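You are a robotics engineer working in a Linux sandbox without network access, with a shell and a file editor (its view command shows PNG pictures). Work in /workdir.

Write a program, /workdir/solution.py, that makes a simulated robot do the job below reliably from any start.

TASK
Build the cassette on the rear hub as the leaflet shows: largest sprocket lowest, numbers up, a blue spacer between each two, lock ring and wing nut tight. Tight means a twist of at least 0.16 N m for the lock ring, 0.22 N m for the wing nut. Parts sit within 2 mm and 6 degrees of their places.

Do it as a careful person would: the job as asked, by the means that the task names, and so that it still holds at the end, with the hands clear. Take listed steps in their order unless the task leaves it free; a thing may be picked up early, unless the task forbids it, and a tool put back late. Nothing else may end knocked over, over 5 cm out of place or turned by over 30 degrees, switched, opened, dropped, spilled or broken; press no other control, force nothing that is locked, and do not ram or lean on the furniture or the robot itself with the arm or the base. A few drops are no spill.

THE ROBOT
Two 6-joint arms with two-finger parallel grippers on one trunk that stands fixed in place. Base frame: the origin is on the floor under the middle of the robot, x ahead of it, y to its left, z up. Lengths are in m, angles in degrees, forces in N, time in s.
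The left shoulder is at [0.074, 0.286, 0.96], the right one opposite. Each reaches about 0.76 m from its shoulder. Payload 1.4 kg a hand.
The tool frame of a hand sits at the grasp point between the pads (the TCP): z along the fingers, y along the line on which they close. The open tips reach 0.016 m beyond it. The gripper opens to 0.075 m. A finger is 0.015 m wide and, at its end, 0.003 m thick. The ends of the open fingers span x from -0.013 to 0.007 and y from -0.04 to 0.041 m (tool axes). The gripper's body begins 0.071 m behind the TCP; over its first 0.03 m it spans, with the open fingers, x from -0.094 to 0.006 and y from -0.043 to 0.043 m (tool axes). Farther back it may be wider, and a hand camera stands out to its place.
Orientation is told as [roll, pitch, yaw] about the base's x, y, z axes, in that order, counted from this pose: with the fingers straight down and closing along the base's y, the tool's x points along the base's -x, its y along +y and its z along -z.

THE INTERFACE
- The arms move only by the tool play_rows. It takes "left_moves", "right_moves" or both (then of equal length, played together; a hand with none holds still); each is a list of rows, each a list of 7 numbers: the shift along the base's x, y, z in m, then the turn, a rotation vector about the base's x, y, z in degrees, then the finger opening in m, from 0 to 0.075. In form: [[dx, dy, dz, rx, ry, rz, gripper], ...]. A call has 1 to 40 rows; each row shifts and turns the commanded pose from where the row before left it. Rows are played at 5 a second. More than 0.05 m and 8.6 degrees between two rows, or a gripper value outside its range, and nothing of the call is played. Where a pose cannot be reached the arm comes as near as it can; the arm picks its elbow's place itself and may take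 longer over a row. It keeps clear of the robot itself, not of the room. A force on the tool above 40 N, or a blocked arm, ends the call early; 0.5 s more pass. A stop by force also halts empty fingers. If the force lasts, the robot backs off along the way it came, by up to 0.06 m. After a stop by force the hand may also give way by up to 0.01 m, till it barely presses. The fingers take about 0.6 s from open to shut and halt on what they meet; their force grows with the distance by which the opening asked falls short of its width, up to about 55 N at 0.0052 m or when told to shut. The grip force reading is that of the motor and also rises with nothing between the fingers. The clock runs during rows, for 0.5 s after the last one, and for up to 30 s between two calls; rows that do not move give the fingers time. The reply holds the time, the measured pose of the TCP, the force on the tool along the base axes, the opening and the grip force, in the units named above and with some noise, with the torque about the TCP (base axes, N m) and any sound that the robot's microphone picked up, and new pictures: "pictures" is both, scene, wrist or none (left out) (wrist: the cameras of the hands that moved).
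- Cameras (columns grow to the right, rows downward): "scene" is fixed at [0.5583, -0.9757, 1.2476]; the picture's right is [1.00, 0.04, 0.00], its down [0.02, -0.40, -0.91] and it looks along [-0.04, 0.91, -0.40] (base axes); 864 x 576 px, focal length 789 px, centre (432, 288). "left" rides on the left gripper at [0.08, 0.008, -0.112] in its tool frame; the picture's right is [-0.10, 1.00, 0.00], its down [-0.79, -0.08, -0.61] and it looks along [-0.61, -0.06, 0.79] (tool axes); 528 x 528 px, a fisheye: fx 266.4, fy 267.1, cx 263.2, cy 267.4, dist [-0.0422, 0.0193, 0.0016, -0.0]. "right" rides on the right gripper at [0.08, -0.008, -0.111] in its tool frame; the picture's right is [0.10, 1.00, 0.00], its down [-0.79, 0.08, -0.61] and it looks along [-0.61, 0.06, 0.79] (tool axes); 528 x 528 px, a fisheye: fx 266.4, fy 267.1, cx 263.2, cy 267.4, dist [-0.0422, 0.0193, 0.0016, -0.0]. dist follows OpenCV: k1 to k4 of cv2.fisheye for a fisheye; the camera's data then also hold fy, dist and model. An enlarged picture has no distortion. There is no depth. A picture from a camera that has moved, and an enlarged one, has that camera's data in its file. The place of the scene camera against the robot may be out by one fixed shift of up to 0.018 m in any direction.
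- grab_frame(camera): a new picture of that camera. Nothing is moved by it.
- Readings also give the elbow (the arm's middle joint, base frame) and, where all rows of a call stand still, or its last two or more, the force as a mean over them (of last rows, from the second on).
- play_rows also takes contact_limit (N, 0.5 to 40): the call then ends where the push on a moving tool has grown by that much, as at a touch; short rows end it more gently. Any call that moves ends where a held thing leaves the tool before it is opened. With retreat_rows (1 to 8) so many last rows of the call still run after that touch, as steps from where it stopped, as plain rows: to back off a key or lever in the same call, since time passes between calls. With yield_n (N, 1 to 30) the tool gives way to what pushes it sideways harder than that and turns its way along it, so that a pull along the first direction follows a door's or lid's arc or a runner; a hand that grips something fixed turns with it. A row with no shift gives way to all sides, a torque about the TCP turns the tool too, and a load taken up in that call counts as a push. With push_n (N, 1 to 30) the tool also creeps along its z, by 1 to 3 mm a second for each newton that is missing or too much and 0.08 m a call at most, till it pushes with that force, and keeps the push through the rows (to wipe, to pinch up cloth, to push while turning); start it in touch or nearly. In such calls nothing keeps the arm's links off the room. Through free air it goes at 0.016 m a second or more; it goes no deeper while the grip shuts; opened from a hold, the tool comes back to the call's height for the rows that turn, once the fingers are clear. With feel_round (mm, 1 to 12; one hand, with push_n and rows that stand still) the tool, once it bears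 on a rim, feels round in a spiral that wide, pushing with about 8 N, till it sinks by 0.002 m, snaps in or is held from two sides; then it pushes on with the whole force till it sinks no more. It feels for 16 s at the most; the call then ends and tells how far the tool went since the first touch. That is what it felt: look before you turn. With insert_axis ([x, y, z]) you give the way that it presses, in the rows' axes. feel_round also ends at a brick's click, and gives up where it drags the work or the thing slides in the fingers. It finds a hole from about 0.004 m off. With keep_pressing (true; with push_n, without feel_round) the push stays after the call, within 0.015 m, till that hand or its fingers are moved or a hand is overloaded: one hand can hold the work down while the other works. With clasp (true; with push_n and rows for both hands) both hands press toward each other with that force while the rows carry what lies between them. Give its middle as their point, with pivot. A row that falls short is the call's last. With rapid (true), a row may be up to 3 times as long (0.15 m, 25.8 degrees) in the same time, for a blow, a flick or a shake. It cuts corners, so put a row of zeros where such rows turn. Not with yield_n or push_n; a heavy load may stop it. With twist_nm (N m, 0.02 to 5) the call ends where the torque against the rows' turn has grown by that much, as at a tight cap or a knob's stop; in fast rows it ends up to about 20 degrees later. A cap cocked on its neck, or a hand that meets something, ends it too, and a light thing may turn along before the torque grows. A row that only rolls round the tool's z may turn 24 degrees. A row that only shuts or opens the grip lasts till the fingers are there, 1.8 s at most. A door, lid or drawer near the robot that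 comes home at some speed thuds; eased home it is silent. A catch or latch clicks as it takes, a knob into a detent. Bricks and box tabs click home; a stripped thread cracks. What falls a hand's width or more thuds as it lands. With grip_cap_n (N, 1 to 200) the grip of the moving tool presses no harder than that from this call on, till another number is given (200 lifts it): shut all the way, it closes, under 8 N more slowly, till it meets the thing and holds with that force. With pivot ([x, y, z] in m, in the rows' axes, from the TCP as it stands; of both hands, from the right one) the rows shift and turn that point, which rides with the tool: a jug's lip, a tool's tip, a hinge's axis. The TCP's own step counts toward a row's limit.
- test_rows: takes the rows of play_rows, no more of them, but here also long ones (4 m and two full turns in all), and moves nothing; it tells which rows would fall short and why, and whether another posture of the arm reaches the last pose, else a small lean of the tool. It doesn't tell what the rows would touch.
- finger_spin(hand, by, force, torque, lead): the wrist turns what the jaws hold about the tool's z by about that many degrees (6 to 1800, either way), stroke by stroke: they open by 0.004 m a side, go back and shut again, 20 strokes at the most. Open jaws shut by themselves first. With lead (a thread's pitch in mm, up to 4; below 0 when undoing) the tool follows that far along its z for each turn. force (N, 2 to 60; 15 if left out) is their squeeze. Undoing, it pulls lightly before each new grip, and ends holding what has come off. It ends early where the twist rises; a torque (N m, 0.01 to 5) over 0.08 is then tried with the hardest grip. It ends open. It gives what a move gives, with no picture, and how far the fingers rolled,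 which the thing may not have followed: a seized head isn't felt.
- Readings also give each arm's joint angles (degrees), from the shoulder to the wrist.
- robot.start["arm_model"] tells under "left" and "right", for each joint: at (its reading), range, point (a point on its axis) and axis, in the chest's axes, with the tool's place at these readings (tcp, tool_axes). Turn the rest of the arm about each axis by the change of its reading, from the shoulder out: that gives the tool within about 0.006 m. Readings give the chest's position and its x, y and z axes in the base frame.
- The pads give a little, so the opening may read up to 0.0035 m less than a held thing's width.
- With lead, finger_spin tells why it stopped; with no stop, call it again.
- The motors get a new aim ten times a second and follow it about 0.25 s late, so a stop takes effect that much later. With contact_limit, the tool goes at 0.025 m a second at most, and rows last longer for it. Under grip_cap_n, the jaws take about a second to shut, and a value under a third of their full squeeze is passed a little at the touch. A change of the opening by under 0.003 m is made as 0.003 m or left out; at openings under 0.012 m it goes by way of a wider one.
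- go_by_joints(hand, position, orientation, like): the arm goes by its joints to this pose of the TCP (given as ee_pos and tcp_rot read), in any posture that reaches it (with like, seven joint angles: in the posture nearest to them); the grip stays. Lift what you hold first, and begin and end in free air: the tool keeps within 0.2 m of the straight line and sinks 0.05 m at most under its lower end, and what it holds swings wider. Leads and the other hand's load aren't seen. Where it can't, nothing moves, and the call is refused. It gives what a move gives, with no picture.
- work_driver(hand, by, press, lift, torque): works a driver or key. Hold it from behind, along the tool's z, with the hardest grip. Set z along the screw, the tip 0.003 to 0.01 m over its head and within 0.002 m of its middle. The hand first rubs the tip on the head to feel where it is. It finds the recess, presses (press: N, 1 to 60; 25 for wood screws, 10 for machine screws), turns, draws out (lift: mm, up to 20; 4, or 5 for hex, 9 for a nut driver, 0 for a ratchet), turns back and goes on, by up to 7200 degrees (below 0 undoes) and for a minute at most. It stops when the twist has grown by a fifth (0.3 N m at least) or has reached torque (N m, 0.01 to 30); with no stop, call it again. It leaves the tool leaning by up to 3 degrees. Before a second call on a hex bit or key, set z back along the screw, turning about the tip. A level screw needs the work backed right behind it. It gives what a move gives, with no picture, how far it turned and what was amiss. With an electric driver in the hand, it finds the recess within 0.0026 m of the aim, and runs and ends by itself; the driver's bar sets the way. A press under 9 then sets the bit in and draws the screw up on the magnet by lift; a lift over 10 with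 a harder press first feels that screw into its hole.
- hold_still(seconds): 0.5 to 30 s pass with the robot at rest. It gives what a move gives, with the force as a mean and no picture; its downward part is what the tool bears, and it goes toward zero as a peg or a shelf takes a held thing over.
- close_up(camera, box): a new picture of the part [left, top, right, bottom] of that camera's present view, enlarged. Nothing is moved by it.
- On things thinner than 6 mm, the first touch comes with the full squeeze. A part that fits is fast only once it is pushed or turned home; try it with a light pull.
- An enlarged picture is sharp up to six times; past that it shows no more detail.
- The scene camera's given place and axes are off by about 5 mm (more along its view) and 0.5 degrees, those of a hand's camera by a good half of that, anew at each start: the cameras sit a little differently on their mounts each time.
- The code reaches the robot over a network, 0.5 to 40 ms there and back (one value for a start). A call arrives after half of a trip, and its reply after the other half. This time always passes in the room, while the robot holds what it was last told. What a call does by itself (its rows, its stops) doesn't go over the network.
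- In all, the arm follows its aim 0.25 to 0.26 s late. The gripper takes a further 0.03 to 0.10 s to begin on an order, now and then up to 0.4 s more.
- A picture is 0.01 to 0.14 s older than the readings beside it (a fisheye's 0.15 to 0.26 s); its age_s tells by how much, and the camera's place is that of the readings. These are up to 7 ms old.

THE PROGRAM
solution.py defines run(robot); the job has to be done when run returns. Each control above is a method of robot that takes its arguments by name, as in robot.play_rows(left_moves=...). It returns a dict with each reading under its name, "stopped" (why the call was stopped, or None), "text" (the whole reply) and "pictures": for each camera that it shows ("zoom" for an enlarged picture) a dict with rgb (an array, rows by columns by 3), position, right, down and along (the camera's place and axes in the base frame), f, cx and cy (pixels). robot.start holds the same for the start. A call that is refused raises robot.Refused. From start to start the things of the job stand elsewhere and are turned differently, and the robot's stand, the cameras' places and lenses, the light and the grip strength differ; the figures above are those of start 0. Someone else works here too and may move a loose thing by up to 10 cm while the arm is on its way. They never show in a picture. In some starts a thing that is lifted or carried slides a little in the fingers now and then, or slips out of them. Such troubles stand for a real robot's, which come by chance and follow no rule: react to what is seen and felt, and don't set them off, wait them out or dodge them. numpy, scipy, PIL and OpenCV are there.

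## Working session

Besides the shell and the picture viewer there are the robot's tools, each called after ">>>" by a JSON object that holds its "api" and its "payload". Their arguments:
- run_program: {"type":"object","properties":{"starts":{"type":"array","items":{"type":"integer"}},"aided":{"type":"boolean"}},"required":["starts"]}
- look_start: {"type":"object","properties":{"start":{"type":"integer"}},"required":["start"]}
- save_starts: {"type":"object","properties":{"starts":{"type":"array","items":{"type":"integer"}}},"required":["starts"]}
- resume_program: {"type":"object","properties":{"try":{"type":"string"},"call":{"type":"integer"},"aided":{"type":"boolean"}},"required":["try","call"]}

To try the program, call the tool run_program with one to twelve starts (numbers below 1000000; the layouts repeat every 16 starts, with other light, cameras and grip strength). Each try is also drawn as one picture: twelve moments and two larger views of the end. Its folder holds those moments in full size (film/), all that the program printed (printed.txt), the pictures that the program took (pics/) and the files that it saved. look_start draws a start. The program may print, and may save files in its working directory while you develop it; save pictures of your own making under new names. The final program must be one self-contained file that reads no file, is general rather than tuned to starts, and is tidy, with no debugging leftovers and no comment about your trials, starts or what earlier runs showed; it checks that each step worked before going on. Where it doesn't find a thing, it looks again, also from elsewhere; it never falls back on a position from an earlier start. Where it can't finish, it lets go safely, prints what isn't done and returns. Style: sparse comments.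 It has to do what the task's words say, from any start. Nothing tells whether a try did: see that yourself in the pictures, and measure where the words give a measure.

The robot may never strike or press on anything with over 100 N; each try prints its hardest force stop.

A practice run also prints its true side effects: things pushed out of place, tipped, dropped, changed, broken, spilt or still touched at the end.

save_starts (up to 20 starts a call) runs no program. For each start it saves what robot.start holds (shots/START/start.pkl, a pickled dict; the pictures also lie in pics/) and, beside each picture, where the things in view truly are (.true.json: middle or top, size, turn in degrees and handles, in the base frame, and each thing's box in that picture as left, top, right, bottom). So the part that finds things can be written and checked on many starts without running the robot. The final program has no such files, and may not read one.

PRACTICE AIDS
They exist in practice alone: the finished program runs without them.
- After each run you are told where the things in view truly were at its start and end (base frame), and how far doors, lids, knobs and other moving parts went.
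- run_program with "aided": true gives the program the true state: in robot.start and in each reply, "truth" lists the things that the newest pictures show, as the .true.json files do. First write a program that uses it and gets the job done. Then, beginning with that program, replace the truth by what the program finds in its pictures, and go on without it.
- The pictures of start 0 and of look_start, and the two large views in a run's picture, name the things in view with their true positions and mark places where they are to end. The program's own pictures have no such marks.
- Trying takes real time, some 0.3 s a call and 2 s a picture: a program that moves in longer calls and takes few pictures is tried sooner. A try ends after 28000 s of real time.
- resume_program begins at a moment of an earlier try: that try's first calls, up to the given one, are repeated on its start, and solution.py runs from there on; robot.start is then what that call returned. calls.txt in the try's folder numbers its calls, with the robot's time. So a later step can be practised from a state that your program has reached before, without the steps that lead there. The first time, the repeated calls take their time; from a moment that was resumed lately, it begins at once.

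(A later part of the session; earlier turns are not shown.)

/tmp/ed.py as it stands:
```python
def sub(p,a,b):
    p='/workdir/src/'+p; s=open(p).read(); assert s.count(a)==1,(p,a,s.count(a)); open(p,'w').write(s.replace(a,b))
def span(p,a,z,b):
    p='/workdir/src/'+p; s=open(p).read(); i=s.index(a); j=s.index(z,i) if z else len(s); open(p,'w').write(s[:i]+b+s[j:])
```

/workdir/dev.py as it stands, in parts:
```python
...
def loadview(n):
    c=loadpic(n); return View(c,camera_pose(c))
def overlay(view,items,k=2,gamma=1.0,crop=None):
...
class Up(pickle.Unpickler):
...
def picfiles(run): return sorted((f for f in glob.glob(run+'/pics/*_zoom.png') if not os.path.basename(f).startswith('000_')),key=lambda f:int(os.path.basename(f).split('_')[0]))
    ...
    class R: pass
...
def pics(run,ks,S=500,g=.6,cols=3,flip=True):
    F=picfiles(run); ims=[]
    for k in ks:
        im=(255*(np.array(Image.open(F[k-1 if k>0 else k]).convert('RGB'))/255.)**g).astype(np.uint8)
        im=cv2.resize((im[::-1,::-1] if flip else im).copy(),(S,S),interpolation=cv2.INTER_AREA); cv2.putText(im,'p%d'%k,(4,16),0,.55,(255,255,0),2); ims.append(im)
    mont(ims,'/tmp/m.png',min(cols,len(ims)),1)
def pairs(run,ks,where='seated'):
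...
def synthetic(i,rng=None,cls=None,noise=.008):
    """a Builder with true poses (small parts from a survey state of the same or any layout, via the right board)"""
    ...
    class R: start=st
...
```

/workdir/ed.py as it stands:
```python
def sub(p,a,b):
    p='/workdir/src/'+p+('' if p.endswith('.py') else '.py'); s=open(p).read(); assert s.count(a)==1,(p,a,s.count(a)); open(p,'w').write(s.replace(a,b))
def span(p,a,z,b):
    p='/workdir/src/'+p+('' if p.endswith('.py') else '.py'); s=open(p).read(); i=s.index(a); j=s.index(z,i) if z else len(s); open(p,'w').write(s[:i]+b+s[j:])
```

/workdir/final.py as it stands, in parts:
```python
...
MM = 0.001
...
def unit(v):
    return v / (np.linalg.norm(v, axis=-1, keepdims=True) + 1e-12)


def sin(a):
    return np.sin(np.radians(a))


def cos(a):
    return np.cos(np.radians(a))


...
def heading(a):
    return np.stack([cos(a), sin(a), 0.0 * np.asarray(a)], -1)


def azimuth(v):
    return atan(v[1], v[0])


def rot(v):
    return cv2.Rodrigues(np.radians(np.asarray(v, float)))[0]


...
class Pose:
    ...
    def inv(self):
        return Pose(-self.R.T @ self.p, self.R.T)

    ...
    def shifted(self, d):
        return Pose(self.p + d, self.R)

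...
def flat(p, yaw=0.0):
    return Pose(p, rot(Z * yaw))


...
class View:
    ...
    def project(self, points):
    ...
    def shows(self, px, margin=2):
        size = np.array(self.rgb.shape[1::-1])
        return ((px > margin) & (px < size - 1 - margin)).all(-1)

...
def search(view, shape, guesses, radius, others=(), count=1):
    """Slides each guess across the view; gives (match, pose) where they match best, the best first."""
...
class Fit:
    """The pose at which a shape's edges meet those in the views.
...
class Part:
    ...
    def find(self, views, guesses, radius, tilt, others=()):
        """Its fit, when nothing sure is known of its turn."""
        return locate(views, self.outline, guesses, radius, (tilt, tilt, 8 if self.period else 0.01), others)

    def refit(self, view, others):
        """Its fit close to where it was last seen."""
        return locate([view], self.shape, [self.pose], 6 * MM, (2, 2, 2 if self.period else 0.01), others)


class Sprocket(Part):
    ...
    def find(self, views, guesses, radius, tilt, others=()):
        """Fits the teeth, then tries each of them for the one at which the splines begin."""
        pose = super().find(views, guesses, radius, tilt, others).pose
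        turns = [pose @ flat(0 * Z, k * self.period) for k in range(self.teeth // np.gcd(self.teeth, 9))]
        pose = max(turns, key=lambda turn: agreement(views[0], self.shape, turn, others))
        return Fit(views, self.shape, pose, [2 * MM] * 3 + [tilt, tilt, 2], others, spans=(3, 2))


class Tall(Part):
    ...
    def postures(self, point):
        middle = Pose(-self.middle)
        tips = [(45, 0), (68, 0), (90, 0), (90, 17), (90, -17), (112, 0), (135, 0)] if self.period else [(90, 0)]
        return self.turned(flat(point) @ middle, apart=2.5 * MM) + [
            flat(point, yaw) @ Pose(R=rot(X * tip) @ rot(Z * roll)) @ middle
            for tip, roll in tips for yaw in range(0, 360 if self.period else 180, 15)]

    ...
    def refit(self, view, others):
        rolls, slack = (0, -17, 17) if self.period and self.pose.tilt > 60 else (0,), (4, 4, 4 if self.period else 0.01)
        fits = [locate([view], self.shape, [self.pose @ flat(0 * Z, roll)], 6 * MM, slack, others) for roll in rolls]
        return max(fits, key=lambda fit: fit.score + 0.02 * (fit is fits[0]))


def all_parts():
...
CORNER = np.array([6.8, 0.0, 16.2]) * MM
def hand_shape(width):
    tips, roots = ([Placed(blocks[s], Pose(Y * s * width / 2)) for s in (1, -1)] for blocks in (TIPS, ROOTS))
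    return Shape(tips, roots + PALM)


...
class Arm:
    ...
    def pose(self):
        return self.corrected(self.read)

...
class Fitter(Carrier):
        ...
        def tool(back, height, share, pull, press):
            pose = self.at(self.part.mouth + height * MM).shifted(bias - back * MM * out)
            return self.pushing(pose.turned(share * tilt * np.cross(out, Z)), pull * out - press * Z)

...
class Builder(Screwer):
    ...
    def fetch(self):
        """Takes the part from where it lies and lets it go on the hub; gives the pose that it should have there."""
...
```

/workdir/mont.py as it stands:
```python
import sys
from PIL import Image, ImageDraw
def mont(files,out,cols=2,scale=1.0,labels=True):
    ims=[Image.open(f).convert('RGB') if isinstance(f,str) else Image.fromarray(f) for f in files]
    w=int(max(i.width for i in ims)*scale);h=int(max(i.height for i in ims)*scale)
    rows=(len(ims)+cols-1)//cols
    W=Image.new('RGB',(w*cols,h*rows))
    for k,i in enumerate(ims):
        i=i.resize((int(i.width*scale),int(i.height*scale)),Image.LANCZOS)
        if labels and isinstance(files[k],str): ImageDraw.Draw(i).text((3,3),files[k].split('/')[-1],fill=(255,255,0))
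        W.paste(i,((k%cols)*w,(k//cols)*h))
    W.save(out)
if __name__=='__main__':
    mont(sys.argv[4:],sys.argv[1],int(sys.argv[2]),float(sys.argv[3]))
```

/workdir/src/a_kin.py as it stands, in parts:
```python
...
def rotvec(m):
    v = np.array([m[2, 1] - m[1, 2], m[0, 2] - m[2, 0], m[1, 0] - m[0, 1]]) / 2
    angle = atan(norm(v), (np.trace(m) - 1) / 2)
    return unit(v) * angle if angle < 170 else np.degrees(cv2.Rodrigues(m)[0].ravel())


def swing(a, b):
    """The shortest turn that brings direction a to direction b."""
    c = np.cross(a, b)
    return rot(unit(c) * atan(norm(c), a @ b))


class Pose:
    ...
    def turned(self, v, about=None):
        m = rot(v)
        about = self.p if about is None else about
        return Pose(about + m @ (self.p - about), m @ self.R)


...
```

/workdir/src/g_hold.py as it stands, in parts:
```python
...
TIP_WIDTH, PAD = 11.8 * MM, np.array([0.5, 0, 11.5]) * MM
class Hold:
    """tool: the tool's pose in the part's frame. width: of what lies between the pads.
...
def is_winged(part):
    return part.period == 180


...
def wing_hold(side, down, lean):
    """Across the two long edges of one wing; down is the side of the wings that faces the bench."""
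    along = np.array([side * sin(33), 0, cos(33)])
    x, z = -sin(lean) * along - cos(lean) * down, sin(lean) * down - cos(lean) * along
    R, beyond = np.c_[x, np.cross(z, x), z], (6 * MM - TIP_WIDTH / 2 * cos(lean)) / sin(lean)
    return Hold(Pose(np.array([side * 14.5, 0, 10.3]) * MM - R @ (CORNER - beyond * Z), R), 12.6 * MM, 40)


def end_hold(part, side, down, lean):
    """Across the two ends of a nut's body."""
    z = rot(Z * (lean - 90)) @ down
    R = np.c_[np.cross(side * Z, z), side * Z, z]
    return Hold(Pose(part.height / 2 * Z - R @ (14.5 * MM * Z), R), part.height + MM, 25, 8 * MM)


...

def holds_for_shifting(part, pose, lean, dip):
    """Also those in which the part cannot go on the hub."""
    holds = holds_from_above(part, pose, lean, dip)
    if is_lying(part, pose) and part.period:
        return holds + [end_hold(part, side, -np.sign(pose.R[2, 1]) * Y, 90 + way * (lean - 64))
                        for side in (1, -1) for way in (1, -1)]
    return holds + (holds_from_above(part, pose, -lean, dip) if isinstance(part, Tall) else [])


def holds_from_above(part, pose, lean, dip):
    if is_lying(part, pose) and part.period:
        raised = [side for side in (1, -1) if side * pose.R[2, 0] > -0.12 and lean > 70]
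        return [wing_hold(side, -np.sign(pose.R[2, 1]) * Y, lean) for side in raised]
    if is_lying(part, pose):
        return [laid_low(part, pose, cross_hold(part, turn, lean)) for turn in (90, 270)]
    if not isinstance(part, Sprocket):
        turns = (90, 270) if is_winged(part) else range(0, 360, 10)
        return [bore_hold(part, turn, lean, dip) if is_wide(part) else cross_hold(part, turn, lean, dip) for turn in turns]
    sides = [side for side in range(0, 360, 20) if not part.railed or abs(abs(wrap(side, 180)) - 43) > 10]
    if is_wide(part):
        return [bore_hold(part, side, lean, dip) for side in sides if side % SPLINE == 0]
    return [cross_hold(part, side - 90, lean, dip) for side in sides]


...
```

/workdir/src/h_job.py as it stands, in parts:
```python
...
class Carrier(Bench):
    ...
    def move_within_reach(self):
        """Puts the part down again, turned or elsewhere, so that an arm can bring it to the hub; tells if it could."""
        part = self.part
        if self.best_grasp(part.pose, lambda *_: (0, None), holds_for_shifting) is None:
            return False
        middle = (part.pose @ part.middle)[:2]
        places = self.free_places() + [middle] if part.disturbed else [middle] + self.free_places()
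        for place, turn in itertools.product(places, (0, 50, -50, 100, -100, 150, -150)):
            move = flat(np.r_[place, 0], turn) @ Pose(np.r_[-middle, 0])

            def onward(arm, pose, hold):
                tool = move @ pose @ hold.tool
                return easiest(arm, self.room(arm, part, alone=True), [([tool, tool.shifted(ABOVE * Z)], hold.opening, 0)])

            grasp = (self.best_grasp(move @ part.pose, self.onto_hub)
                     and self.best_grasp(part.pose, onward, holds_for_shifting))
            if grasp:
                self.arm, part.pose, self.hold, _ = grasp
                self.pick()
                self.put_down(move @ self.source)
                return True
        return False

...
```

```bash
cd /workdir && cat src/d_arm.py; grep -h -A14 "===== wing nut" runs/05[01]_start*/log.txt runs/049*/log.txt | grep -E "=====|down|  w |held|TROUBLE" | cut -c1-170 | grep -A4 "lean [1-9][0-9][0-9]\|lean [6-9][0-9]" | head -60
```

```text
# ---------------------------------------------------------------- an arm and its camera

OPEN = 0.075
ZEROED = inverse(0 * Z, Pose([0.35, 0, -0.2], DOWN))[0]


def between(a, b, t):
    return Pose(a.p + t * (b.p - a.p), rot(t * rotvec(b.R @ a.R.T)) @ a.R)


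def step(a, b):
    return np.r_[b.p - a.p, rotvec(b.R @ a.R.T)]


class Arm:
    """Poses are those of the TCP, corrected by how far the wrist's joints stand from their readings."""

    def __init__(self, robot, name):
        start = robot.start
        self.robot, self.name, self.lens = robot, name, start["pictures"][name]
        self.base = start["chest position"] + np.array([0.06, 0.3 * SIDE[name], 0]) @ start["chest axes"]
        self.offset, self.zero, self.tilt_info, self.tilt_sum = np.zeros(6), np.zeros(3), np.zeros((3, 3)), np.zeros(3)
        self.note(start)
        self.opening, self.still, self.aim, self.load = min(self.width, OPEN), True, self.read, np.zeros((0, 3))
        self.mount = self.given_mount = self.read.inv @ camera_pose(self.lens)
        self.mount_score = 0.3

    def note(self, reply):
        roll, pitch, yaw = reply[self.name + "_tcp_rot"]
        self.read = Pose(reply[self.name + "_ee_pos"], rot(Z * yaw) @ rot(Y * pitch) @ rot(X * roll) @ DOWN)
        self.width, self.stopped = reply[self.name + "_width"], reply["stopped"]
        self.force, self.torque = (np.array(reply[f"{self.name}_wrist_{k}"]) for k in ("force", "torque"))

    def joints(self, pose):
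        return inverse(self.base, pose)[0]

    def reach(self, pose):
        return inverse(self.base, pose, self.offset)

    def reachable(self, pose):
        """The pose, leant as little as it takes for the arm to get there."""
        axis = heading(azimuth(pose.p - self.base) - 90)
        leant = (pose.turned(sense * angle * axis) for angle in np.arange(0, 45, 0.5) for sense in (1, -1))
        return next((other for other in leant if self.reach(other)[1] > 1.5), pose)

    def corrected(self, pose, sign=1):
        """The true pose for a reading, or with sign -1 the reading for a true pose."""
        pose = pose.shifted(self.zero * (sign < 0))
        q = self.joints(pose)
        pose = forward(self.base, q + sign * self.offset)[0] @ forward(self.base, q)[0].inv @ pose
        return pose.shifted(-self.zero * (sign > 0))

    @property
    def pose(self):
        return self.corrected(self.read)

    @property
    def target(self):
        """Where it was last sent: where it would be if nothing held it back."""
        return self.corrected(self.aim)

    def play(self, rows, **options):
        rows, self.still = [[*map(float, row), float(self.opening)] for row in rows], False
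        for k in range(0, len(rows), 40):
            try:
                self.note(self.robot.play_rows(**{self.name + "_moves": rows[k:k + 40]}, **options))
            except self.robot.Refused as refusal:
                self.stopped = str(refusal)
            if self.stopped:
                self.aim = self.read
                if "twist_nm" not in options and "grip_cap_n" not in options:
                    raise Failed(self.stopped)
                return False
        return True

    def follow(self, path, pace=1.0, **options):
        """Goes along close-lying poses, gently at both ends."""
        path = [self.aim] + [self.corrected(self.reachable(pose), -1) for pose in path]
        self.aim = path[-1]
        steps = np.array([step(a, b) for a, b in zip(path, path[1:])])
        cost = np.maximum(np.linalg.norm(steps[:, :3], axis=1) / 0.032, np.linalg.norm(steps[:, 3:], axis=1) / 5.5)
        run = np.r_[0, np.cumsum(cost / pace + 1e-9)]
        t = np.linspace(0, 1, int(np.ceil(run[-1])) + 1)
        at = np.interp(run[-1] * (t - 0.4 * sin(360 * t) / (2 * np.pi)), run, np.arange(len(path)))
        poses = [between(path[int(k)], path[min(int(k) + 1, len(path) - 1)], k % 1) for k in at]
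        return self.play([step(a, b) for a, b in zip(poses, poses[1:])], **options)

    def glide(self, goal, pace=0.5, **options):
        return self.follow([goal], pace, **options)

    def trace(self, path, **options):
        """Takes one row for each pose, or more where it is too far for one."""
        path = [self.aim] + [self.corrected(self.reachable(pose), -1) for pose in path]
        self.aim = path[-1]
        steps = [step(a, b) for a, b in zip(path, path[1:])]
        counts = [int(max(norm(move[:3]) / 0.045, norm(move[3:]) / 8.4)) + 1 for move in steps]
        return self.play([move / count for move, count in zip(steps, counts) for _ in range(count)], **options)

    def strayed(self, distance, angle):
        miss = step(self.read, self.aim)
        return norm(miss[:3]) > distance or norm(miss[3:]) > angle

    def rest_aim(self):
        """Rows that fall short, or a push, leave the arm elsewhere than it was sent."""
        if self.strayed(8 * MM, 4):
            self.rest()
            self.aim = self.read

    def rest(self):
        for _ in range(4):
            if self.still:
                return
            before = self.read
            self.play(np.zeros((1, 6)))
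            self.still = norm(self.read.p - before.p) < 0.25 * MM

    def settle(self, goal, across=1.5 * MM, along=2.0 * MM, tries=5, patience=2):
        """Makes up for sag; each try begins with a small hop, which frees the joints."""
        goal = self.reachable(goal)
        if norm(goal.p - self.target.p) > 5 * MM or norm(step(self.target, goal)[3:]) > 3:
            self.glide(goal)
        if self.strayed(0.03, 8):
            log('STRAYED', step(self.read, self.aim) * [1000, 1000, 1000, 1, 1, 1], last_text())
            self.rest_aim()
            self.glide(goal)
        self.aim = self.corrected(goal, -1)
        q = self.joints(self.aim)
        hop = self.joints(self.aim.shifted(5 * MM * Z)) - q
        hop = np.where(abs(hop) < 0.6, np.copysign([0.3, 0.3, 0.6, 0.6, 0.6, 0.6], hop), hop)
        path = [forward(self.base, q + share * hop)[0] for share in (0, 1, 1, 0.6, 0.3, 0.1, 0, 0)]
        rows = np.array([step(a, b) for a, b in zip(path, path[1:])])
        added, far = np.zeros(6), np.inf
        for k in range(tries + 1):
            miss = step(self.read, self.aim)
            if norm(miss[:2]) < across and abs(miss[2]) < along and norm(miss[3:]) < 0.8:
                return True
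            if self.strayed(0.03, 8):
                raise Failed(f"the {self.name} arm is held up")
            if k >= patience and norm(miss[:3]) > max(3.5 * MM, 0.75 * far):  # something holds it back
                self.play([-added / 2] * 2)
                break
            if k < tries:
                far, miss = norm(miss[:3]), miss * (0.6 if k else 0.9)
                added += miss
                self.play(rows + np.eye(len(rows))[:, :1] * miss)
                log('      settle', k, step(self.read, self.aim) * [1000, 1000, 1000, 1, 1, 1])
        return False

    def sink(self, depth):
        """Goes down in small steps; tells whether it got that deep without coming to stand on something."""
        goal, lag = self.read.p[2] - depth, self.read.p[2] - self.aim.p[2]
        while self.read.p[2] > goal + 0.5 * MM:
            if self.read.p[2] - self.aim.p[2] > lag + 10 * MM:
                self.trace([self.target.shifted(5 * MM * Z)])
                return False
            self.trace([self.target.shifted(-Z * np.clip(self.read.p[2] - goal, 1.2 * MM, 2.5 * MM))])
        self.trace([self.target.shifted(1.5 * MM * Z)])  # or it creeps on
        return True

    def grip(self, opening, force=200):
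        self.opening = float(np.clip(opening, 0, OPEN))
        for _ in range(2):
            if self.play(np.zeros((2, 6)), grip_cap_n=force):
                return

    def release(self, opening):
        self.grip(opening)
        self.load = np.zeros((0, 3))

    def withdraw(self, height, pace):
        """Goes up by a height, square to the line on which the fingers close."""
        across = self.target.R[:, 1]
        way = Z - across * across[2]
        self.glide(self.target.shifted(way * height / max(way[2], 0.5)), pace)

    def view(self, picture):
        self.read = camera_pose(picture) @ self.given_mount.inv
        return View(picture, self.pose @ self.mount)

    def close_up(self, points, margin):
        """An enlarged picture of these points with a margin round them."""
        self.rest()
        wide, points = View(self.lens, self.pose @ self.mount), np.atleast_2d(points)
        px, middle = wide.project(points), (points.min(0) + points.max(0)) / 2
        half = max(44, np.ptp(px, axis=0).max() / 2 + margin / wide.pixel_size(middle))
        half = int(np.clip(half * (unit(middle - wide.pose.p) @ wide.pose.R[:, 2]), 25, 130))
        middle = np.clip(np.rint((px.min(0) + px.max(0)) / 2), half, np.array(wide.rgb.shape[1::-1]) - half)
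        box = [int(v) for v in (*(middle - half), *(middle + half))]
        return self.view(self.robot.close_up(camera=self.name, box=box)["pictures"]["zoom"])

    def blind(self):
        """What its hand hides."""
        return hand_shape(self.width), self.pose

    def calibrate(self):
        """Finds out from the fingertips how the camera sits on the hand."""
        self.grip(0.04)
        view = self.close_up(self.pose @ np.array([[0.005, 0.024, 0.008], [0.005, -0.024, 0.008]]), 0.01)
        shape, pose = self.blind()
        guesses = [pose.shifted(unit(pose.p - view.pose.p) * depth * MM) for depth in range(-18, 11, 2)]
        fit = max((Fit([view], shape, pose, [0.005] * 3 + [0.02] * 3, spans=(5, 3, 2, 2), start=start)
                   for _, start in search(view, shape, guesses, 0.01)), key=lambda fit: fit.score)
        if fit.score > self.mount_score:
            self.mount, self.mount_score = fit.pose.inv @ view.pose, fit.score
        self.grip(OPEN)

    def learn_tilt(self, thing, doubt):
        """Takes a thing seen from the present pose as level, to within so many degrees."""
        q, pose = self.joints(self.pose), self.pose
        axes = np.array([rotvec(forward(self.base, q + d)[0].R @ pose.R.T) for d in np.eye(6)[3:]]).T[:2]
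        turn = rotvec(swing(thing.R[:, 2], Z))[:2] + axes @ self.offset[3:]
        self.tilt_info = 0.85 * self.tilt_info + axes.T @ axes / doubt ** 2
        self.tilt_sum = 0.85 * self.tilt_sum + axes.T @ turn / doubt ** 2
        self.offset[3:] = np.linalg.solve(self.tilt_info + np.eye(3) / 2.0 ** 2, self.tilt_sum)
        self.zero = forward(self.base, ZEROED + self.offset)[0].p - forward(self.base, ZEROED)[0].p
        return self.pose @ pose.inv @ thing
[p161 584.6s] ===== wing nut right lean 75 yaw 200 slant 0
[p162 591.4s] TROUBLE that side of the wing nut rests on the bench
[p166 611.2s]   down 0.62 [-0.57 -0.16 -0.58]
[p166 614.6s]   w 11.8 of 13.0
[p167 616.9s]   held 0.68 [ 0.12  0.52 -0.01] yaw 0.5 tilt [-1.5  -0.75] w 11.8 corner [ 7.41 -2.36  5.85]
[p167 633.1s] ===== wing nut right lean 75 yaw 230 slant 0
[p172 660.7s]   down 0.62 [ 1.34 -0.03  0.81]
[p172 664.5s]   w 12.1 of 12.6
[p173 666.7s]   held 0.69 [ 0.36 -0.46 -0.1 ] yaw 1.7 tilt [0.97 2.22] w 12.1 corner [13.5  -5.99  8.15]
[p174 677.2s]   held 0.62 [ 0.15 -1.    0.63] yaw -2.2 tilt [0.44 0.43] w 12.1 corner [13.47 -4.43  7.66]
--
[p346 2044.8s] ===== wing nut right lean 75 yaw 200 slant 0
[p350 2063.2s]   down 0.70 [-0.69 -0.41 -0.06]
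[p350 2066.8s]   w 12.1 of 12.6
[p351 2069.1s]   held 0.70 [-0.91  0.77  0.18] yaw -1.2 tilt [ 0.13 -0.38] w 12.1 corner [-14.1   -5.6    9.68]
[p352 2076.1s]   held 0.63 [-0.04  2.6  -0.45] yaw -2.6 tilt [-4.73  0.65] w 12.1 corner [-13.75  -9.64   9.26]
--
[p313 1711.6s] ===== wing nut right lean 75 yaw 240 slant 0
[p314 1722.5s] TROUBLE that side of the wing nut rests on the bench
[p314 1725.4s] ===== wing nut right lean 78 yaw 220 slant 0
[p319 1748.8s]   down 0.72 [ 0.4  -0.28  1.19]
[p319 1752.4s]   w 12.2 of 12.6
[p320 1755.4s]   held 0.68 [-0.08  0.07 -0.72] yaw -0.2 tilt [ 0.27 -0.47] w 12.2 corner [-13.24  -5.19   8.41]
[p321 1762.3s]   held 0.75 [ 0.21 -0.47  0.1 ] yaw 2.7 tilt [ 1.14 -0.91] w 12.2 corner [-13.51  -3.93   8.62]
--
[p310 1567.1s] ===== wing nut right lean 75 yaw 250 slant 0
[p311 1573.2s] TROUBLE that side of the wing nut rests on the bench
[p315 1593.2s]   down 0.72 [0.5  0.41 0.15]
[p315 1597.1s]   w 11.8 of 13.0
[p316 1599.3s]   held 0.70 [-0.12  1.05 -0.14] yaw -1.0 tilt [ 1.28 -0.27] w 11.8 corner [-9.31 -2.02  6.41]
[p316 1614.1s] ===== wing nut right lean 75 yaw 220 slant 0
[p321 1636.5s]   down 0.63 [-0.65  0.6   1.37]
[p321 1640.1s]   w 12.2 of 12.6
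[p322 1642.3s]   held 0.65 [ 0.06 -1.84  0.57] yaw 0.8 tilt [-0.01 -1.21] w 12.2 corner [-14.07  -4.14   8.97]
[p323 1648.8s]   held 0.67 [-0.04  1.24 -0.14] yaw 1.3 tilt [-3.6   0.54] w 12.2 corner [-14.24  -5.61   8.62]
--
[p317 1705.9s] ===== wing nut right lean 75 yaw 210 slant 0
[p318 1714.1s] TROUBLE that side of the wing nut rests on the bench
[p322 1734.7s]   down 0.74 [ 0.69  0.79 -0.45]
[p322 1737.8s]   w 11.8 of 13.0
[p323 1740.0s]   held 0.75 [0.53 1.84 0.86] yaw 0.2 tilt [-0.93  0.71] w 11.8 corner [ 8.48 -2.68  6.04]
[p323 1756.3s] ===== wing nut right lean 75 yaw 240 slant 0
[p327 1773.7s]   down 0.61 [-0.59 -0.43  0.05]
[p327 1777.4s]   w 12.2 of 12.6
[p328 1780.4s]   held 0.67 [-0.25  0.75  0.37] yaw 1.5 tilt [ 0.6  -0.03] w 12.2 corner [13.93 -5.5   9.37]
[p329 1791.2s]   held 0.76 [-0.27 -1.15  0.33] yaw 0.8 tilt [2.14 0.43] w 12.2 corner [14.08 -4.2   9.3 ]
--
[p356 2033.3s] ===== wing nut right lean 75 yaw 200 slant 0
[p357 2041.1s] TROUBLE that side of the wing nut rests on the bench
[p361 2057.5s]   down 0.66 [-0.82  0.19 -0.28]
[p361 2061.3s]   w 11.8 of 13.0
[p362 2063.5s]   held 0.66 [0.49 1.59 0.22] yaw -0.5 tilt [-3.33  0.47] w 11.8 corner [ 8.59 -3.06  5.73]
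[p362 2075.2s] ===== wing nut right lean 75 yaw 230 slant 0
[p366 2088.6s]   down 0.73 [0.35 1.48 0.46]
[p366 2092.2s]   w 12.2 of 12.6
[p367 2095.2s]   held 0.62 [ 1.   -3.38 -1.03] yaw -1.1 tilt [2.49 3.4 ] w 12.0 corner [13.57 -1.22  8.91]
[p368 2105.9s]   held 0.72 [-0.28  0.44  0.3 ] yaw -0.7 tilt [ 0.48 -0.  ] w 12.0 corner [13.87 -1.4   8.62]
--
[p317 1692.3s] ===== wing nut right lean 78 yaw 240 slant 0
[p321 1714.0s]   down 0.54 [-0.48  1.76  1.  ]
```

```bash
cd /workdir && cat > /tmp/f.py <<'E'
from dev import *
F=picfiles('runs/054_start528')
nut=all_parts()[19]
v=loadview(F[-1]); H=v.rgb.shape[0]
# pixel of nut (flipped montage 1375-1200=175,1000-800=200 of 400)
px=np.array([1-175/400,1-200/400])*H
d=v.pose.R@np.r_[(px-v.centre)/v.focal,1]; p=v.pose.p+d*(0.752-v.pose.p[2])/d[2]; print(p)
ims=[]
for tips in ([135],[180],[160],[112]):
    G=[flat(p,yaw)@Pose(R=rot(X*t))@Pose(-nut.middle) for t in tips for yaw in range(0,360,15)]
    f=nut.find([v],G,0.018,12); print(tips,'%.2f'%f.score,f.pose.tilt,f.pose@nut.middle,(f.pose@nut.hull)[:,2].min(), f.pose.R.round(2).tolist()); ims.append(overlay(v,[(nut.shape,f.pose)],crop=400))
f=nut.find([v],nut.postures(p),0.018,12); print('own','%.2f'%f.score,f.pose.tilt); ims.append(overlay(v,[(nut.shape,f.pose)],crop=400))
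im=np.array(Image.open('runs/054_start528/film/11_1950s.png').convert('RGB')); print(im.shape)
h,w=im.shape[:2]; cx,cy=int(w*(340-20)/600),int(h*(910-600)/400)
ims.append(cv2.resize(im[cy-40:cy+40,cx-40:cx+40],(400,400),interpolation=cv2.INTER_CUBIC))
mont(ims,'/tmp/m.png',3,1)
E
timeout 200 python3 - < /tmp/f.py
```

```text
[ 0.41 -0.44  0.75]
[135] 0.84 127.9516638382691 [ 0.41 -0.44  0.76] 0.7549830826774891 [[0.98, 0.1, 0.19], [0.21, -0.61, -0.77], [0.04, 0.79, -0.61]]
[180] 0.30 175.9823821110602 [ 0.41 -0.44  0.75] 0.7398174505468644 [[-1.0, 0.02, 0.07], [0.02, 1.0, 0.0], [-0.07, 0.0, -1.0]]
[160] 0.40 150.73198621315748 [ 0.42 -0.44  0.74] 0.7264014079047308 [[0.87, 0.35, 0.34], [0.46, -0.82, -0.35], [0.16, 0.46, -0.87]]
[112] 0.84 127.89904267898477 [ 0.41 -0.44  0.76] 0.7550964016862192 [[0.98, 0.1, 0.19], [0.21, -0.61, -0.77], [0.04, 0.79, -0.61]]
own 0.84 127.93659111447349
(400, 640, 3)
```

View /tmp/m.png

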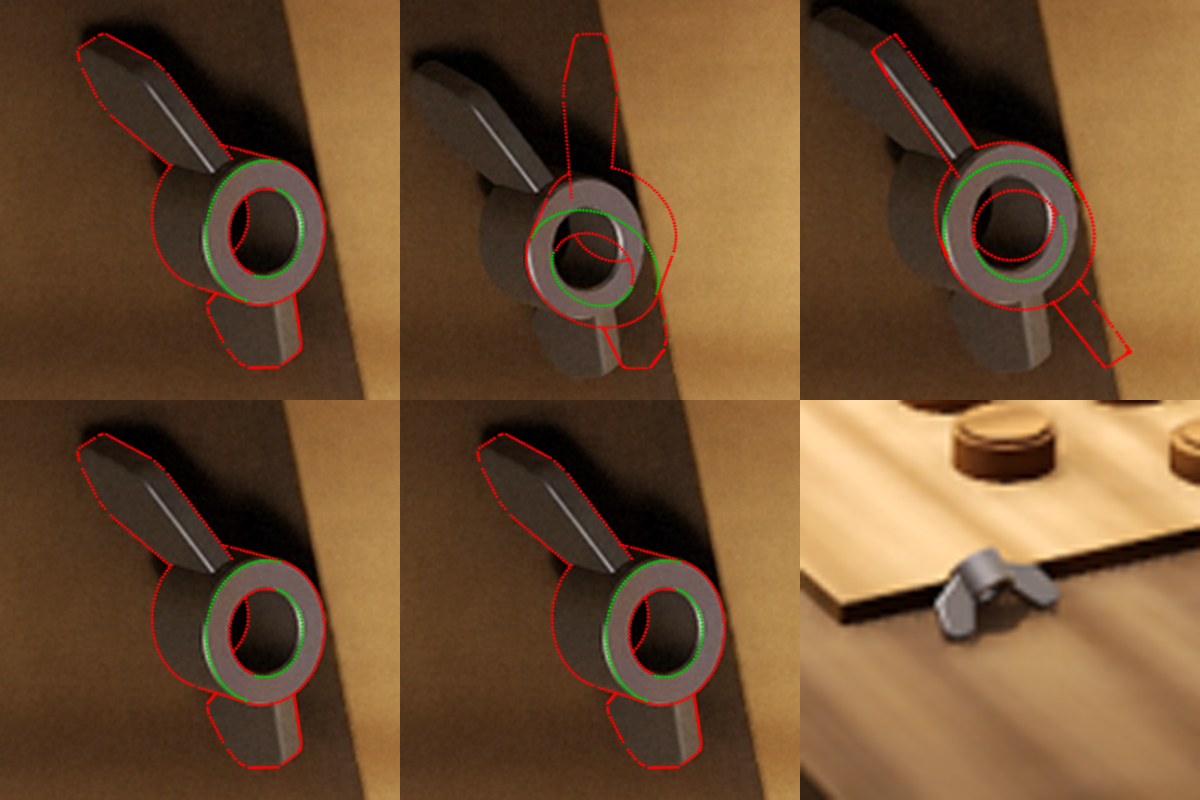

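```bash
cd /workdir && cat > /tmp/f.py <<'E'
from dev import *
run='runs/054_start528'
F=picfiles(run)
nut=all_parts()[19]
b=synthetic(0); arm=b.arms['right']; M=arm.given_mount
# the calibration picture of the right arm
best=None
for f in F[:60]:
    v=loadview(f)
    if v.pose.p[1]>0: continue
    pose=v.pose@M.inv; shape=hand_shape(0.04)
    if not v.shows(v.project(pose@np.array([[0.005,0.02,0.008],[0.005,-0.02,0.008]]))).all(): continue
    G=[pose.shifted(unit(pose.p-v.pose.p)*d*MM) for d in range(-18,11,2)]
    fit=max((Fit([v],shape,pose,[0.005]*3+[0.02]*3,spans=(5,3,2,2),start=s) for _,s in search(v,shape,G,0.01)),key=lambda f:f.score)
    print(f[-14:],fit.score)
    if best is None or fit.score>best[0]: best=fit.score,fit.pose.inv@v.pose
    if fit.score>.7: break
M=best[1]; ims=[]
for k,c in ((-18,(215,230)),(-17,(215,230)),(-16,(210,220))):
    v=loadview(F[k]); tool=v.pose@M.inv; H=v.rgb.shape[0]
    px=(1-np.array(c)/400)*H; d=unit(v.pose.R@np.r_[(px-v.centre)/v.focal,1]); p=v.pose.p+d*(0.758-v.pose.p[2])/d[2]
    bl=[(hand_shape(.0266),tool)]
    f=nut.find([v],nut.postures(p),0.018,12,bl); nut.pose=f.pose; f=nut.refit(v,bl); nut.pose=f.pose; f=nut.refit(v,bl)
    T=f.pose.inv@tool
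    print(k,'%.2f'%f.score,'tilt %.0f'%f.pose.tilt,f.pose.R[2].round(2),'corner',T@CORNER*1000,'z',T.R[:,2].round(2),'y',T.R[:,1].round(2),'low',(f.pose@nut.hull)[:,2].min(), 'tip',(tool@CORNER)[2])
    ims.append(overlay(v,[(nut.shape,f.pose,bl),bl[0]],k=1))
mont(ims,'/tmp/m.png',3,1)
E
timeout 400 python3 - < /tmp/f.py
```

```text
s/051_zoom.png 0.6815232108667414
s/057_zoom.png 0.34777396250483594
s/072_zoom.png 0.197252867596094
s/084_zoom.png 0.32120624345367876
s/094_zoom.png 0.1728465770988652
-18 0.67 tilt 93 [-0.31  0.95 -0.06] corner [-14.32   4.24  10.45] z [ 0.21 -0.94 -0.27] y [0.84 0.04 0.53] low 0.7566171917160148 tip 0.7749633464868506
-17 0.76 tilt 93 [-0.31  0.95 -0.05] corner [-15.37   1.44   9.71] z [ 0.17 -0.95 -0.26] y [0.85 0.   0.53] low 0.7550057243131294 tip 0.7708326019053089
-16 0.76 tilt 93 [-0.32  0.95 -0.05] corner [-14.15  -3.7    8.64] z [ 0.17 -0.95 -0.27] y [0.85 0.   0.53] low 0.7548507046458135 tip 0.7658282879774237
```

View /tmp/m.png

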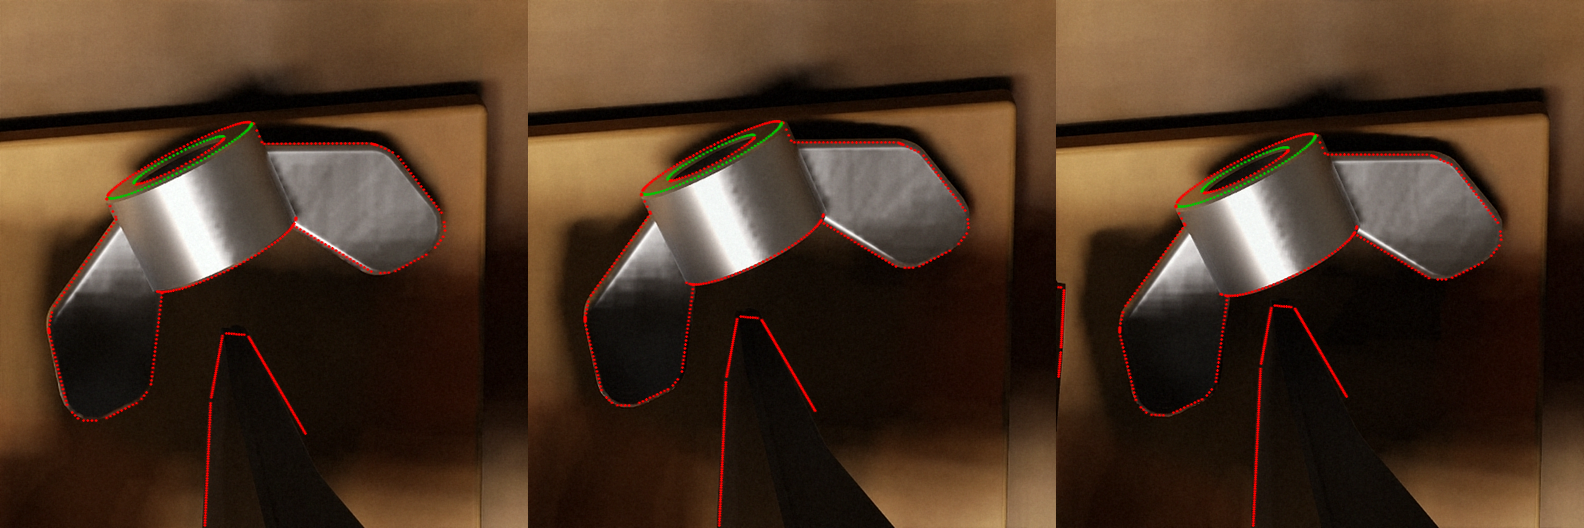

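```bash
cd /workdir && grep -n "def turned" -A5 src/a_kin.py; grep -n "def swing" -A6 src/a_kin.py; python3 - <<'E'
exec(open('/workdir/ed.py').read())
sub('g_hold.py','''def holds_for_shifting(part, pose, lean, dip):''','''def on_its_side(part, pose):
    """The pose, with the axis brought level if it is that of a nut that rests on both wing tips."""
    if not is_winged(part) or pose.tilt < 108:
        return pose
    axis = pose.R[:, 2]
    level = pose.turned(rotvec(swing(axis, unit(axis * [1, 1, 0]))), pose @ part.middle)
    return level.shifted(Z * ((pose @ part.hull)[:, 2].min() - (level @ part.hull)[:, 2].min()))


def holds_for_shifting(part, pose, lean, dip):''')
sub('h_job.py','''        middle = (part.pose @ part.middle)[:2]
        places''','''        middle, righting = (part.pose @ part.middle)[:2], on_its_side(part, part.pose) @ part.pose.inv
        places''')
sub('h_job.py','''@ Pose(np.r_[-middle, 0])
''','''@ Pose(np.r_[-middle, 0]) @ righting
''')
E
cat > /tmp/tent.py <<'E'
from dev import *
import time
class Picked(Exception): pass
class B(Builder):
    def pick(self): raise Picked
for lay in (0,5):
  for place in ((0.41,-0.44,.74),None,(0.3,0.0,.74),(0.45,0.3,.749)):
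    out=[]
    for yaw in range(0,360,45):
        b=synthetic(lay,cls=B); nut=b.part=b.parts[19]
        for p in b.parts[:19]:
            if p.height<5*MM: b.stands.append(np.array([*p.pose.p[:2],p.radius,0,p.pose.p[2]]))
            else: b.clearings.append(p.pose@p.middle)
            p.pose=None; p.place=flat(p.seat*Z); b.built.append(p)
        at=np.array(place) if place else np.r_[nut.pose.p[:2],.749]
        P=flat(at,yaw)@Pose(R=rot(X*126))@Pose(-nut.middle); nut.pose=P.shifted(Z*(at[2]-(P@nut.hull)[:,2].min())); nut.disturbed=True
        t=time.time()
        import dev; dev.log=lambda *a:None
        try: b.fetch(); r='?'
        except Picked: r='%s%.1f g%d'%(b.arm.name[0],b.hold.width*1e3,b.give*1e3)
        except Failed: r='NONE'
        out.append('%s(%.0fs)'%(r,time.time()-t))
    print(lay,at,out,flush=True)
E
timeout 550 python3 - < /tmp/tent.py
```

```text
105:    def turned(self, v, about=None):
106-        m = rot(v)
107-        about = self.p if about is None else about
108-        return Pose(about + m @ (self.p - about), m @ self.R)
109-
110-
74:def swing(a, b):
75-    """The shortest turn that brings direction a to direction b."""
76-    c = np.cross(a, b)
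77-    return rot(unit(c) * atan(norm(c), a @ b))
78-
79-
80-class Pose:
0 [ 0.41 -0.44  0.74] ['r13.0 g0(0s)', 'NONE(0s)', 'NONE(0s)', 'r13.0 g0(0s)', 'r13.0 g0(0s)', 'r13.0 g0(0s)', 'r13.0 g0(0s)', 'r13.0 g0(0s)']
0 [ 0.37 -0.38  0.75] ['r13.0 g0(0s)', 'r13.0 g0(0s)', 'NONE(0s)', 'r13.0 g0(0s)', 'r13.0 g0(0s)', 'r13.0 g0(0s)', 'r13.0 g0(0s)', 'r13.0 g0(0s)']
0 [0.3  0.   0.74] ['r13.0 g0(0s)', 'r13.0 g0(0s)', 'NONE(0s)', 'l13.0 g0(1s)', 'r13.0 g0(0s)', 'r13.0 g0(0s)', 'NONE(0s)', 'r13.0 g0(0s)']
0 [0.45 0.3  0.75] ['l13.0 g0(1s)', 'NONE(0s)', 'NONE(0s)', 'NONE(0s)', 'l13.0 g0(1s)', 'l13.0 g0(1s)', 'l13.0 g0(1s)', 'l13.0 g0(1s)']
5 [ 0.41 -0.44  0.74] ['r13.0 g0(0s)', 'NONE(0s)', 'NONE(0s)', 'r13.0 g0(0s)', 'r13.0 g0(0s)', 'r13.0 g0(0s)', 'r13.0 g0(0s)', 'r13.0 g0(0s)']
5 [ 0.27 -0.23  0.75] ['r13.0 g0(0s)', 'r13.0 g0(0s)', 'r13.0 g0(0s)', 'r13.0 g0(0s)', 'r13.0 g0(0s)', 'NONE(0s)', 'NONE(0s)', 'NONE(0s)']
5 [0.3  0.   0.74] ['r13.0 g14(0s)', 'r13.0 g0(0s)', 'l13.0 g14(0s)', 'l13.0 g14(0s)', 'l13.0 g14(0s)', 'l13.0 g6(0s)', 'NONE(0s)', 'NONE(0s)']
5 [0.45 0.3  0.75] ['NONE(0s)', 'NONE(0s)', 'NONE(0s)', 'NONE(0s)', 'l13.0 g14(0s)', 'NONE(0s)', 'NONE(0s)', 'NONE(0s)']
```

```bash
cd /workdir && python3 - <<'E'
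exec(open('/workdir/ed.py').read())
sub('g_hold.py','''def end_hold(part, side, down, lean):
    """Across the two ends of a nut's body."""
    z = rot(Z * (lean - 90)) @ down
    R = np.c_[np.cross(side * Z, z), side * Z, z]
    return Hold(Pose(part.height / 2 * Z - R @ (14.5 * MM * Z), R), part.height + MM, 25, 8 * MM)
''','''def end_hold(part, side, down, lean, slope):
    """Across the two ends of a nut's body, or from rim to rim where its axis slopes."""
    z = rot(Z * (lean - 90)) @ down
    R, overhang = rot(np.cross(down, Z) * slope) @ np.c_[np.cross(side * Z, z), side * Z, z], part.radius * sin(slope)
    tool = Pose(part.height / 2 * Z - R @ Z * (14.5 * MM - overhang), R)
    return Hold(tool, part.height * cos(slope) + max(2 * overhang, MM), 25, 8 * MM)
''')
sub('g_hold.py','''def on_its_side(part, pose):
    """The pose, with the axis brought level if it is that of a nut that rests on both wing tips."""
    if not is_winged(part) or pose.tilt < 108:
        return pose
    axis = pose.R[:, 2]
    level = pose.turned(rotvec(swing(axis, unit(axis * [1, 1, 0]))), pose @ part.middle)
''','''def droop(part, pose):
    """How far the axis of a nut that rests on both wing tips slopes down; 0 in any other case."""
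    return pose.tilt - 90 if is_winged(part) and pose.tilt > 108 else 0


def without_droop(part, pose):
    level = pose.turned(heading(azimuth(pose.R[:, 2]) - 90) * droop(part, pose), pose @ part.middle)
''')
sub('g_hold.py','90 + way * (lean - 64))','90 + way * (lean - 64), droop(part, pose))')
sub('g_hold.py','> -0.12 and lean > 70]','> -0.12 and lean > 70 and not droop(part, pose)]')
sub('g_hold.py','(6 * MM - TIP_WIDTH / 2 * cos(lean))','(7.5 * MM - TIP_WIDTH / 2 * cos(lean))')
sub('h_job.py','on_its_side(','without_droop(')
E
sed -i 's/b.arm.name\[0\],b.hold.width\*1e3,b.give\*1e3)/b.arm.name[0],b.hold.width*1e3,b.give*1e3)+" %.2f %.1f %.0f"%((nut.pose@b.hold.tool).R[2,1],1e3*((nut.pose@b.hold.tool@hand_points(b.hold.opening))[:,2].min()-at[2]),without_droop(nut,nut.pose).tilt)/' /tmp/tent.py
timeout 550 python3 - < /tmp/tent.py; sed -n '/    def grasp(self)/,/return part.pose/p' src/h_job.py; sed -n 80,120p devhead.py
```

```text
0 [ 0.41 -0.44  0.74] ['NONE(8s)', 'NONE(9s)', 'NONE(9s)', 'NONE(10s)', 'NONE(9s)', 'NONE(10s)', 'NONE(10s)', 'NONE(9s)']
0 [ 0.37 -0.38  0.75] ['NONE(9s)', 'NONE(10s)', 'NONE(10s)', 'NONE(10s)', 'NONE(9s)', 'NONE(9s)', 'NONE(10s)', 'NONE(9s)']
0 [0.3  0.   0.74] ['NONE(11s)', 'NONE(13s)', 'NONE(12s)', 'NONE(12s)', 'NONE(11s)', 'NONE(11s)', 'NONE(11s)', 'NONE(12s)']
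0 [0.45 0.3  0.75] ['NONE(9s)', 'NONE(10s)', 'NONE(11s)', 'NONE(10s)', 'NONE(9s)', 'NONE(9s)', 'NONE(9s)', 'NONE(9s)']
5 [ 0.41 -0.44  0.74] ['NONE(8s)', 'NONE(8s)', 'NONE(8s)', 'NONE(8s)', 'NONE(8s)', 'NONE(8s)', 'NONE(8s)', 'NONE(8s)']
5 [ 0.27 -0.23  0.75] ['NONE(8s)', 'NONE(8s)', 'NONE(8s)', 'NONE(8s)', 'NONE(8s)', 'NONE(8s)', 'NONE(8s)', 'NONE(8s)']
5 [0.3  0.   0.74] ['NONE(3s)', 'NONE(7s)', 'NONE(6s)', 'NONE(3s)', 'NONE(0s)', 'NONE(10s)', 'NONE(3s)', 'NONE(4s)']
5 [0.45 0.3  0.75] ['NONE(3s)', 'NONE(0s)', 'NONE(3s)', 'NONE(7s)', 'NONE(5s)', 'NONE(3s)', 'NONE(3s)', 'NONE(8s)']
    def grasp(self):
        part = self.part
        if is_lying(part, part.pose) and not part.period:
            self.hold = laid_low(part, part.pose, self.hold)
        elif is_lying(part, part.pose) and (self.hold.tool @ PAD)[0] * part.pose.R[2, 0] < -2.5 * MM:
            raise Failed(f"that side of the {part.name} rests on the bench")
        return part.pose @ self.hold.tool
    for q, (pose, (q.disturbed, q.place)) in zip(parts, ps): q.pose = pose
    ROBOT.n = n; ROBOT.k = int('zoom' in (ROBOT.start.get('pictures') or {})); ROBOT.clock = ROBOT.start.get('clock', 0)
    return b
class RealStart:
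    def __init__(self, d):
        self.start = dict(ROBOT.start, pictures={h: a.lens for h, a in d['arms'].items()})
        self.start.setdefault('chest position', np.zeros(3)); self.start.setdefault('chest axes', np.eye(3))
        for h in HANDS:
            for k, v in (('_tcp_rot', [0, 0, 0]), ('_ee_pos', [.3, 0, 1]), ('_width', .07), ('_wrist_force', [0] * 3), ('_wrist_torque', [0] * 3)): self.start.setdefault(h + k, v)
CK = []
def layout(robot):
    L = {0: [0.65, 0.346], 1: [0.581, 0.41], 2: [0.584, 0.533], 3: [0.591, 0.484], 4: [0.491, 0.475], 5: [0.568, 0.498], 6: [0.583, 0.476], 7: [0.429, 0.489], 8: [0.501, 0.504], 9: [0.562, 0.437], 10: [0.589, 0.382], 11: [0.495, 0.427], 12: [0.565, 0.408], 13: [0.599, 0.39], 14: [0.563, 0.388], 15: [0.517, 0.523]}
    g = [t for t in robot.start['truth'] if 'guard' in t['name']][0]['centre'][:2]
    return min(L, key=lambda k: norm(np.subtract(L[k], g)))
def last_text(): return ROBOT.last['text'][:300]
```

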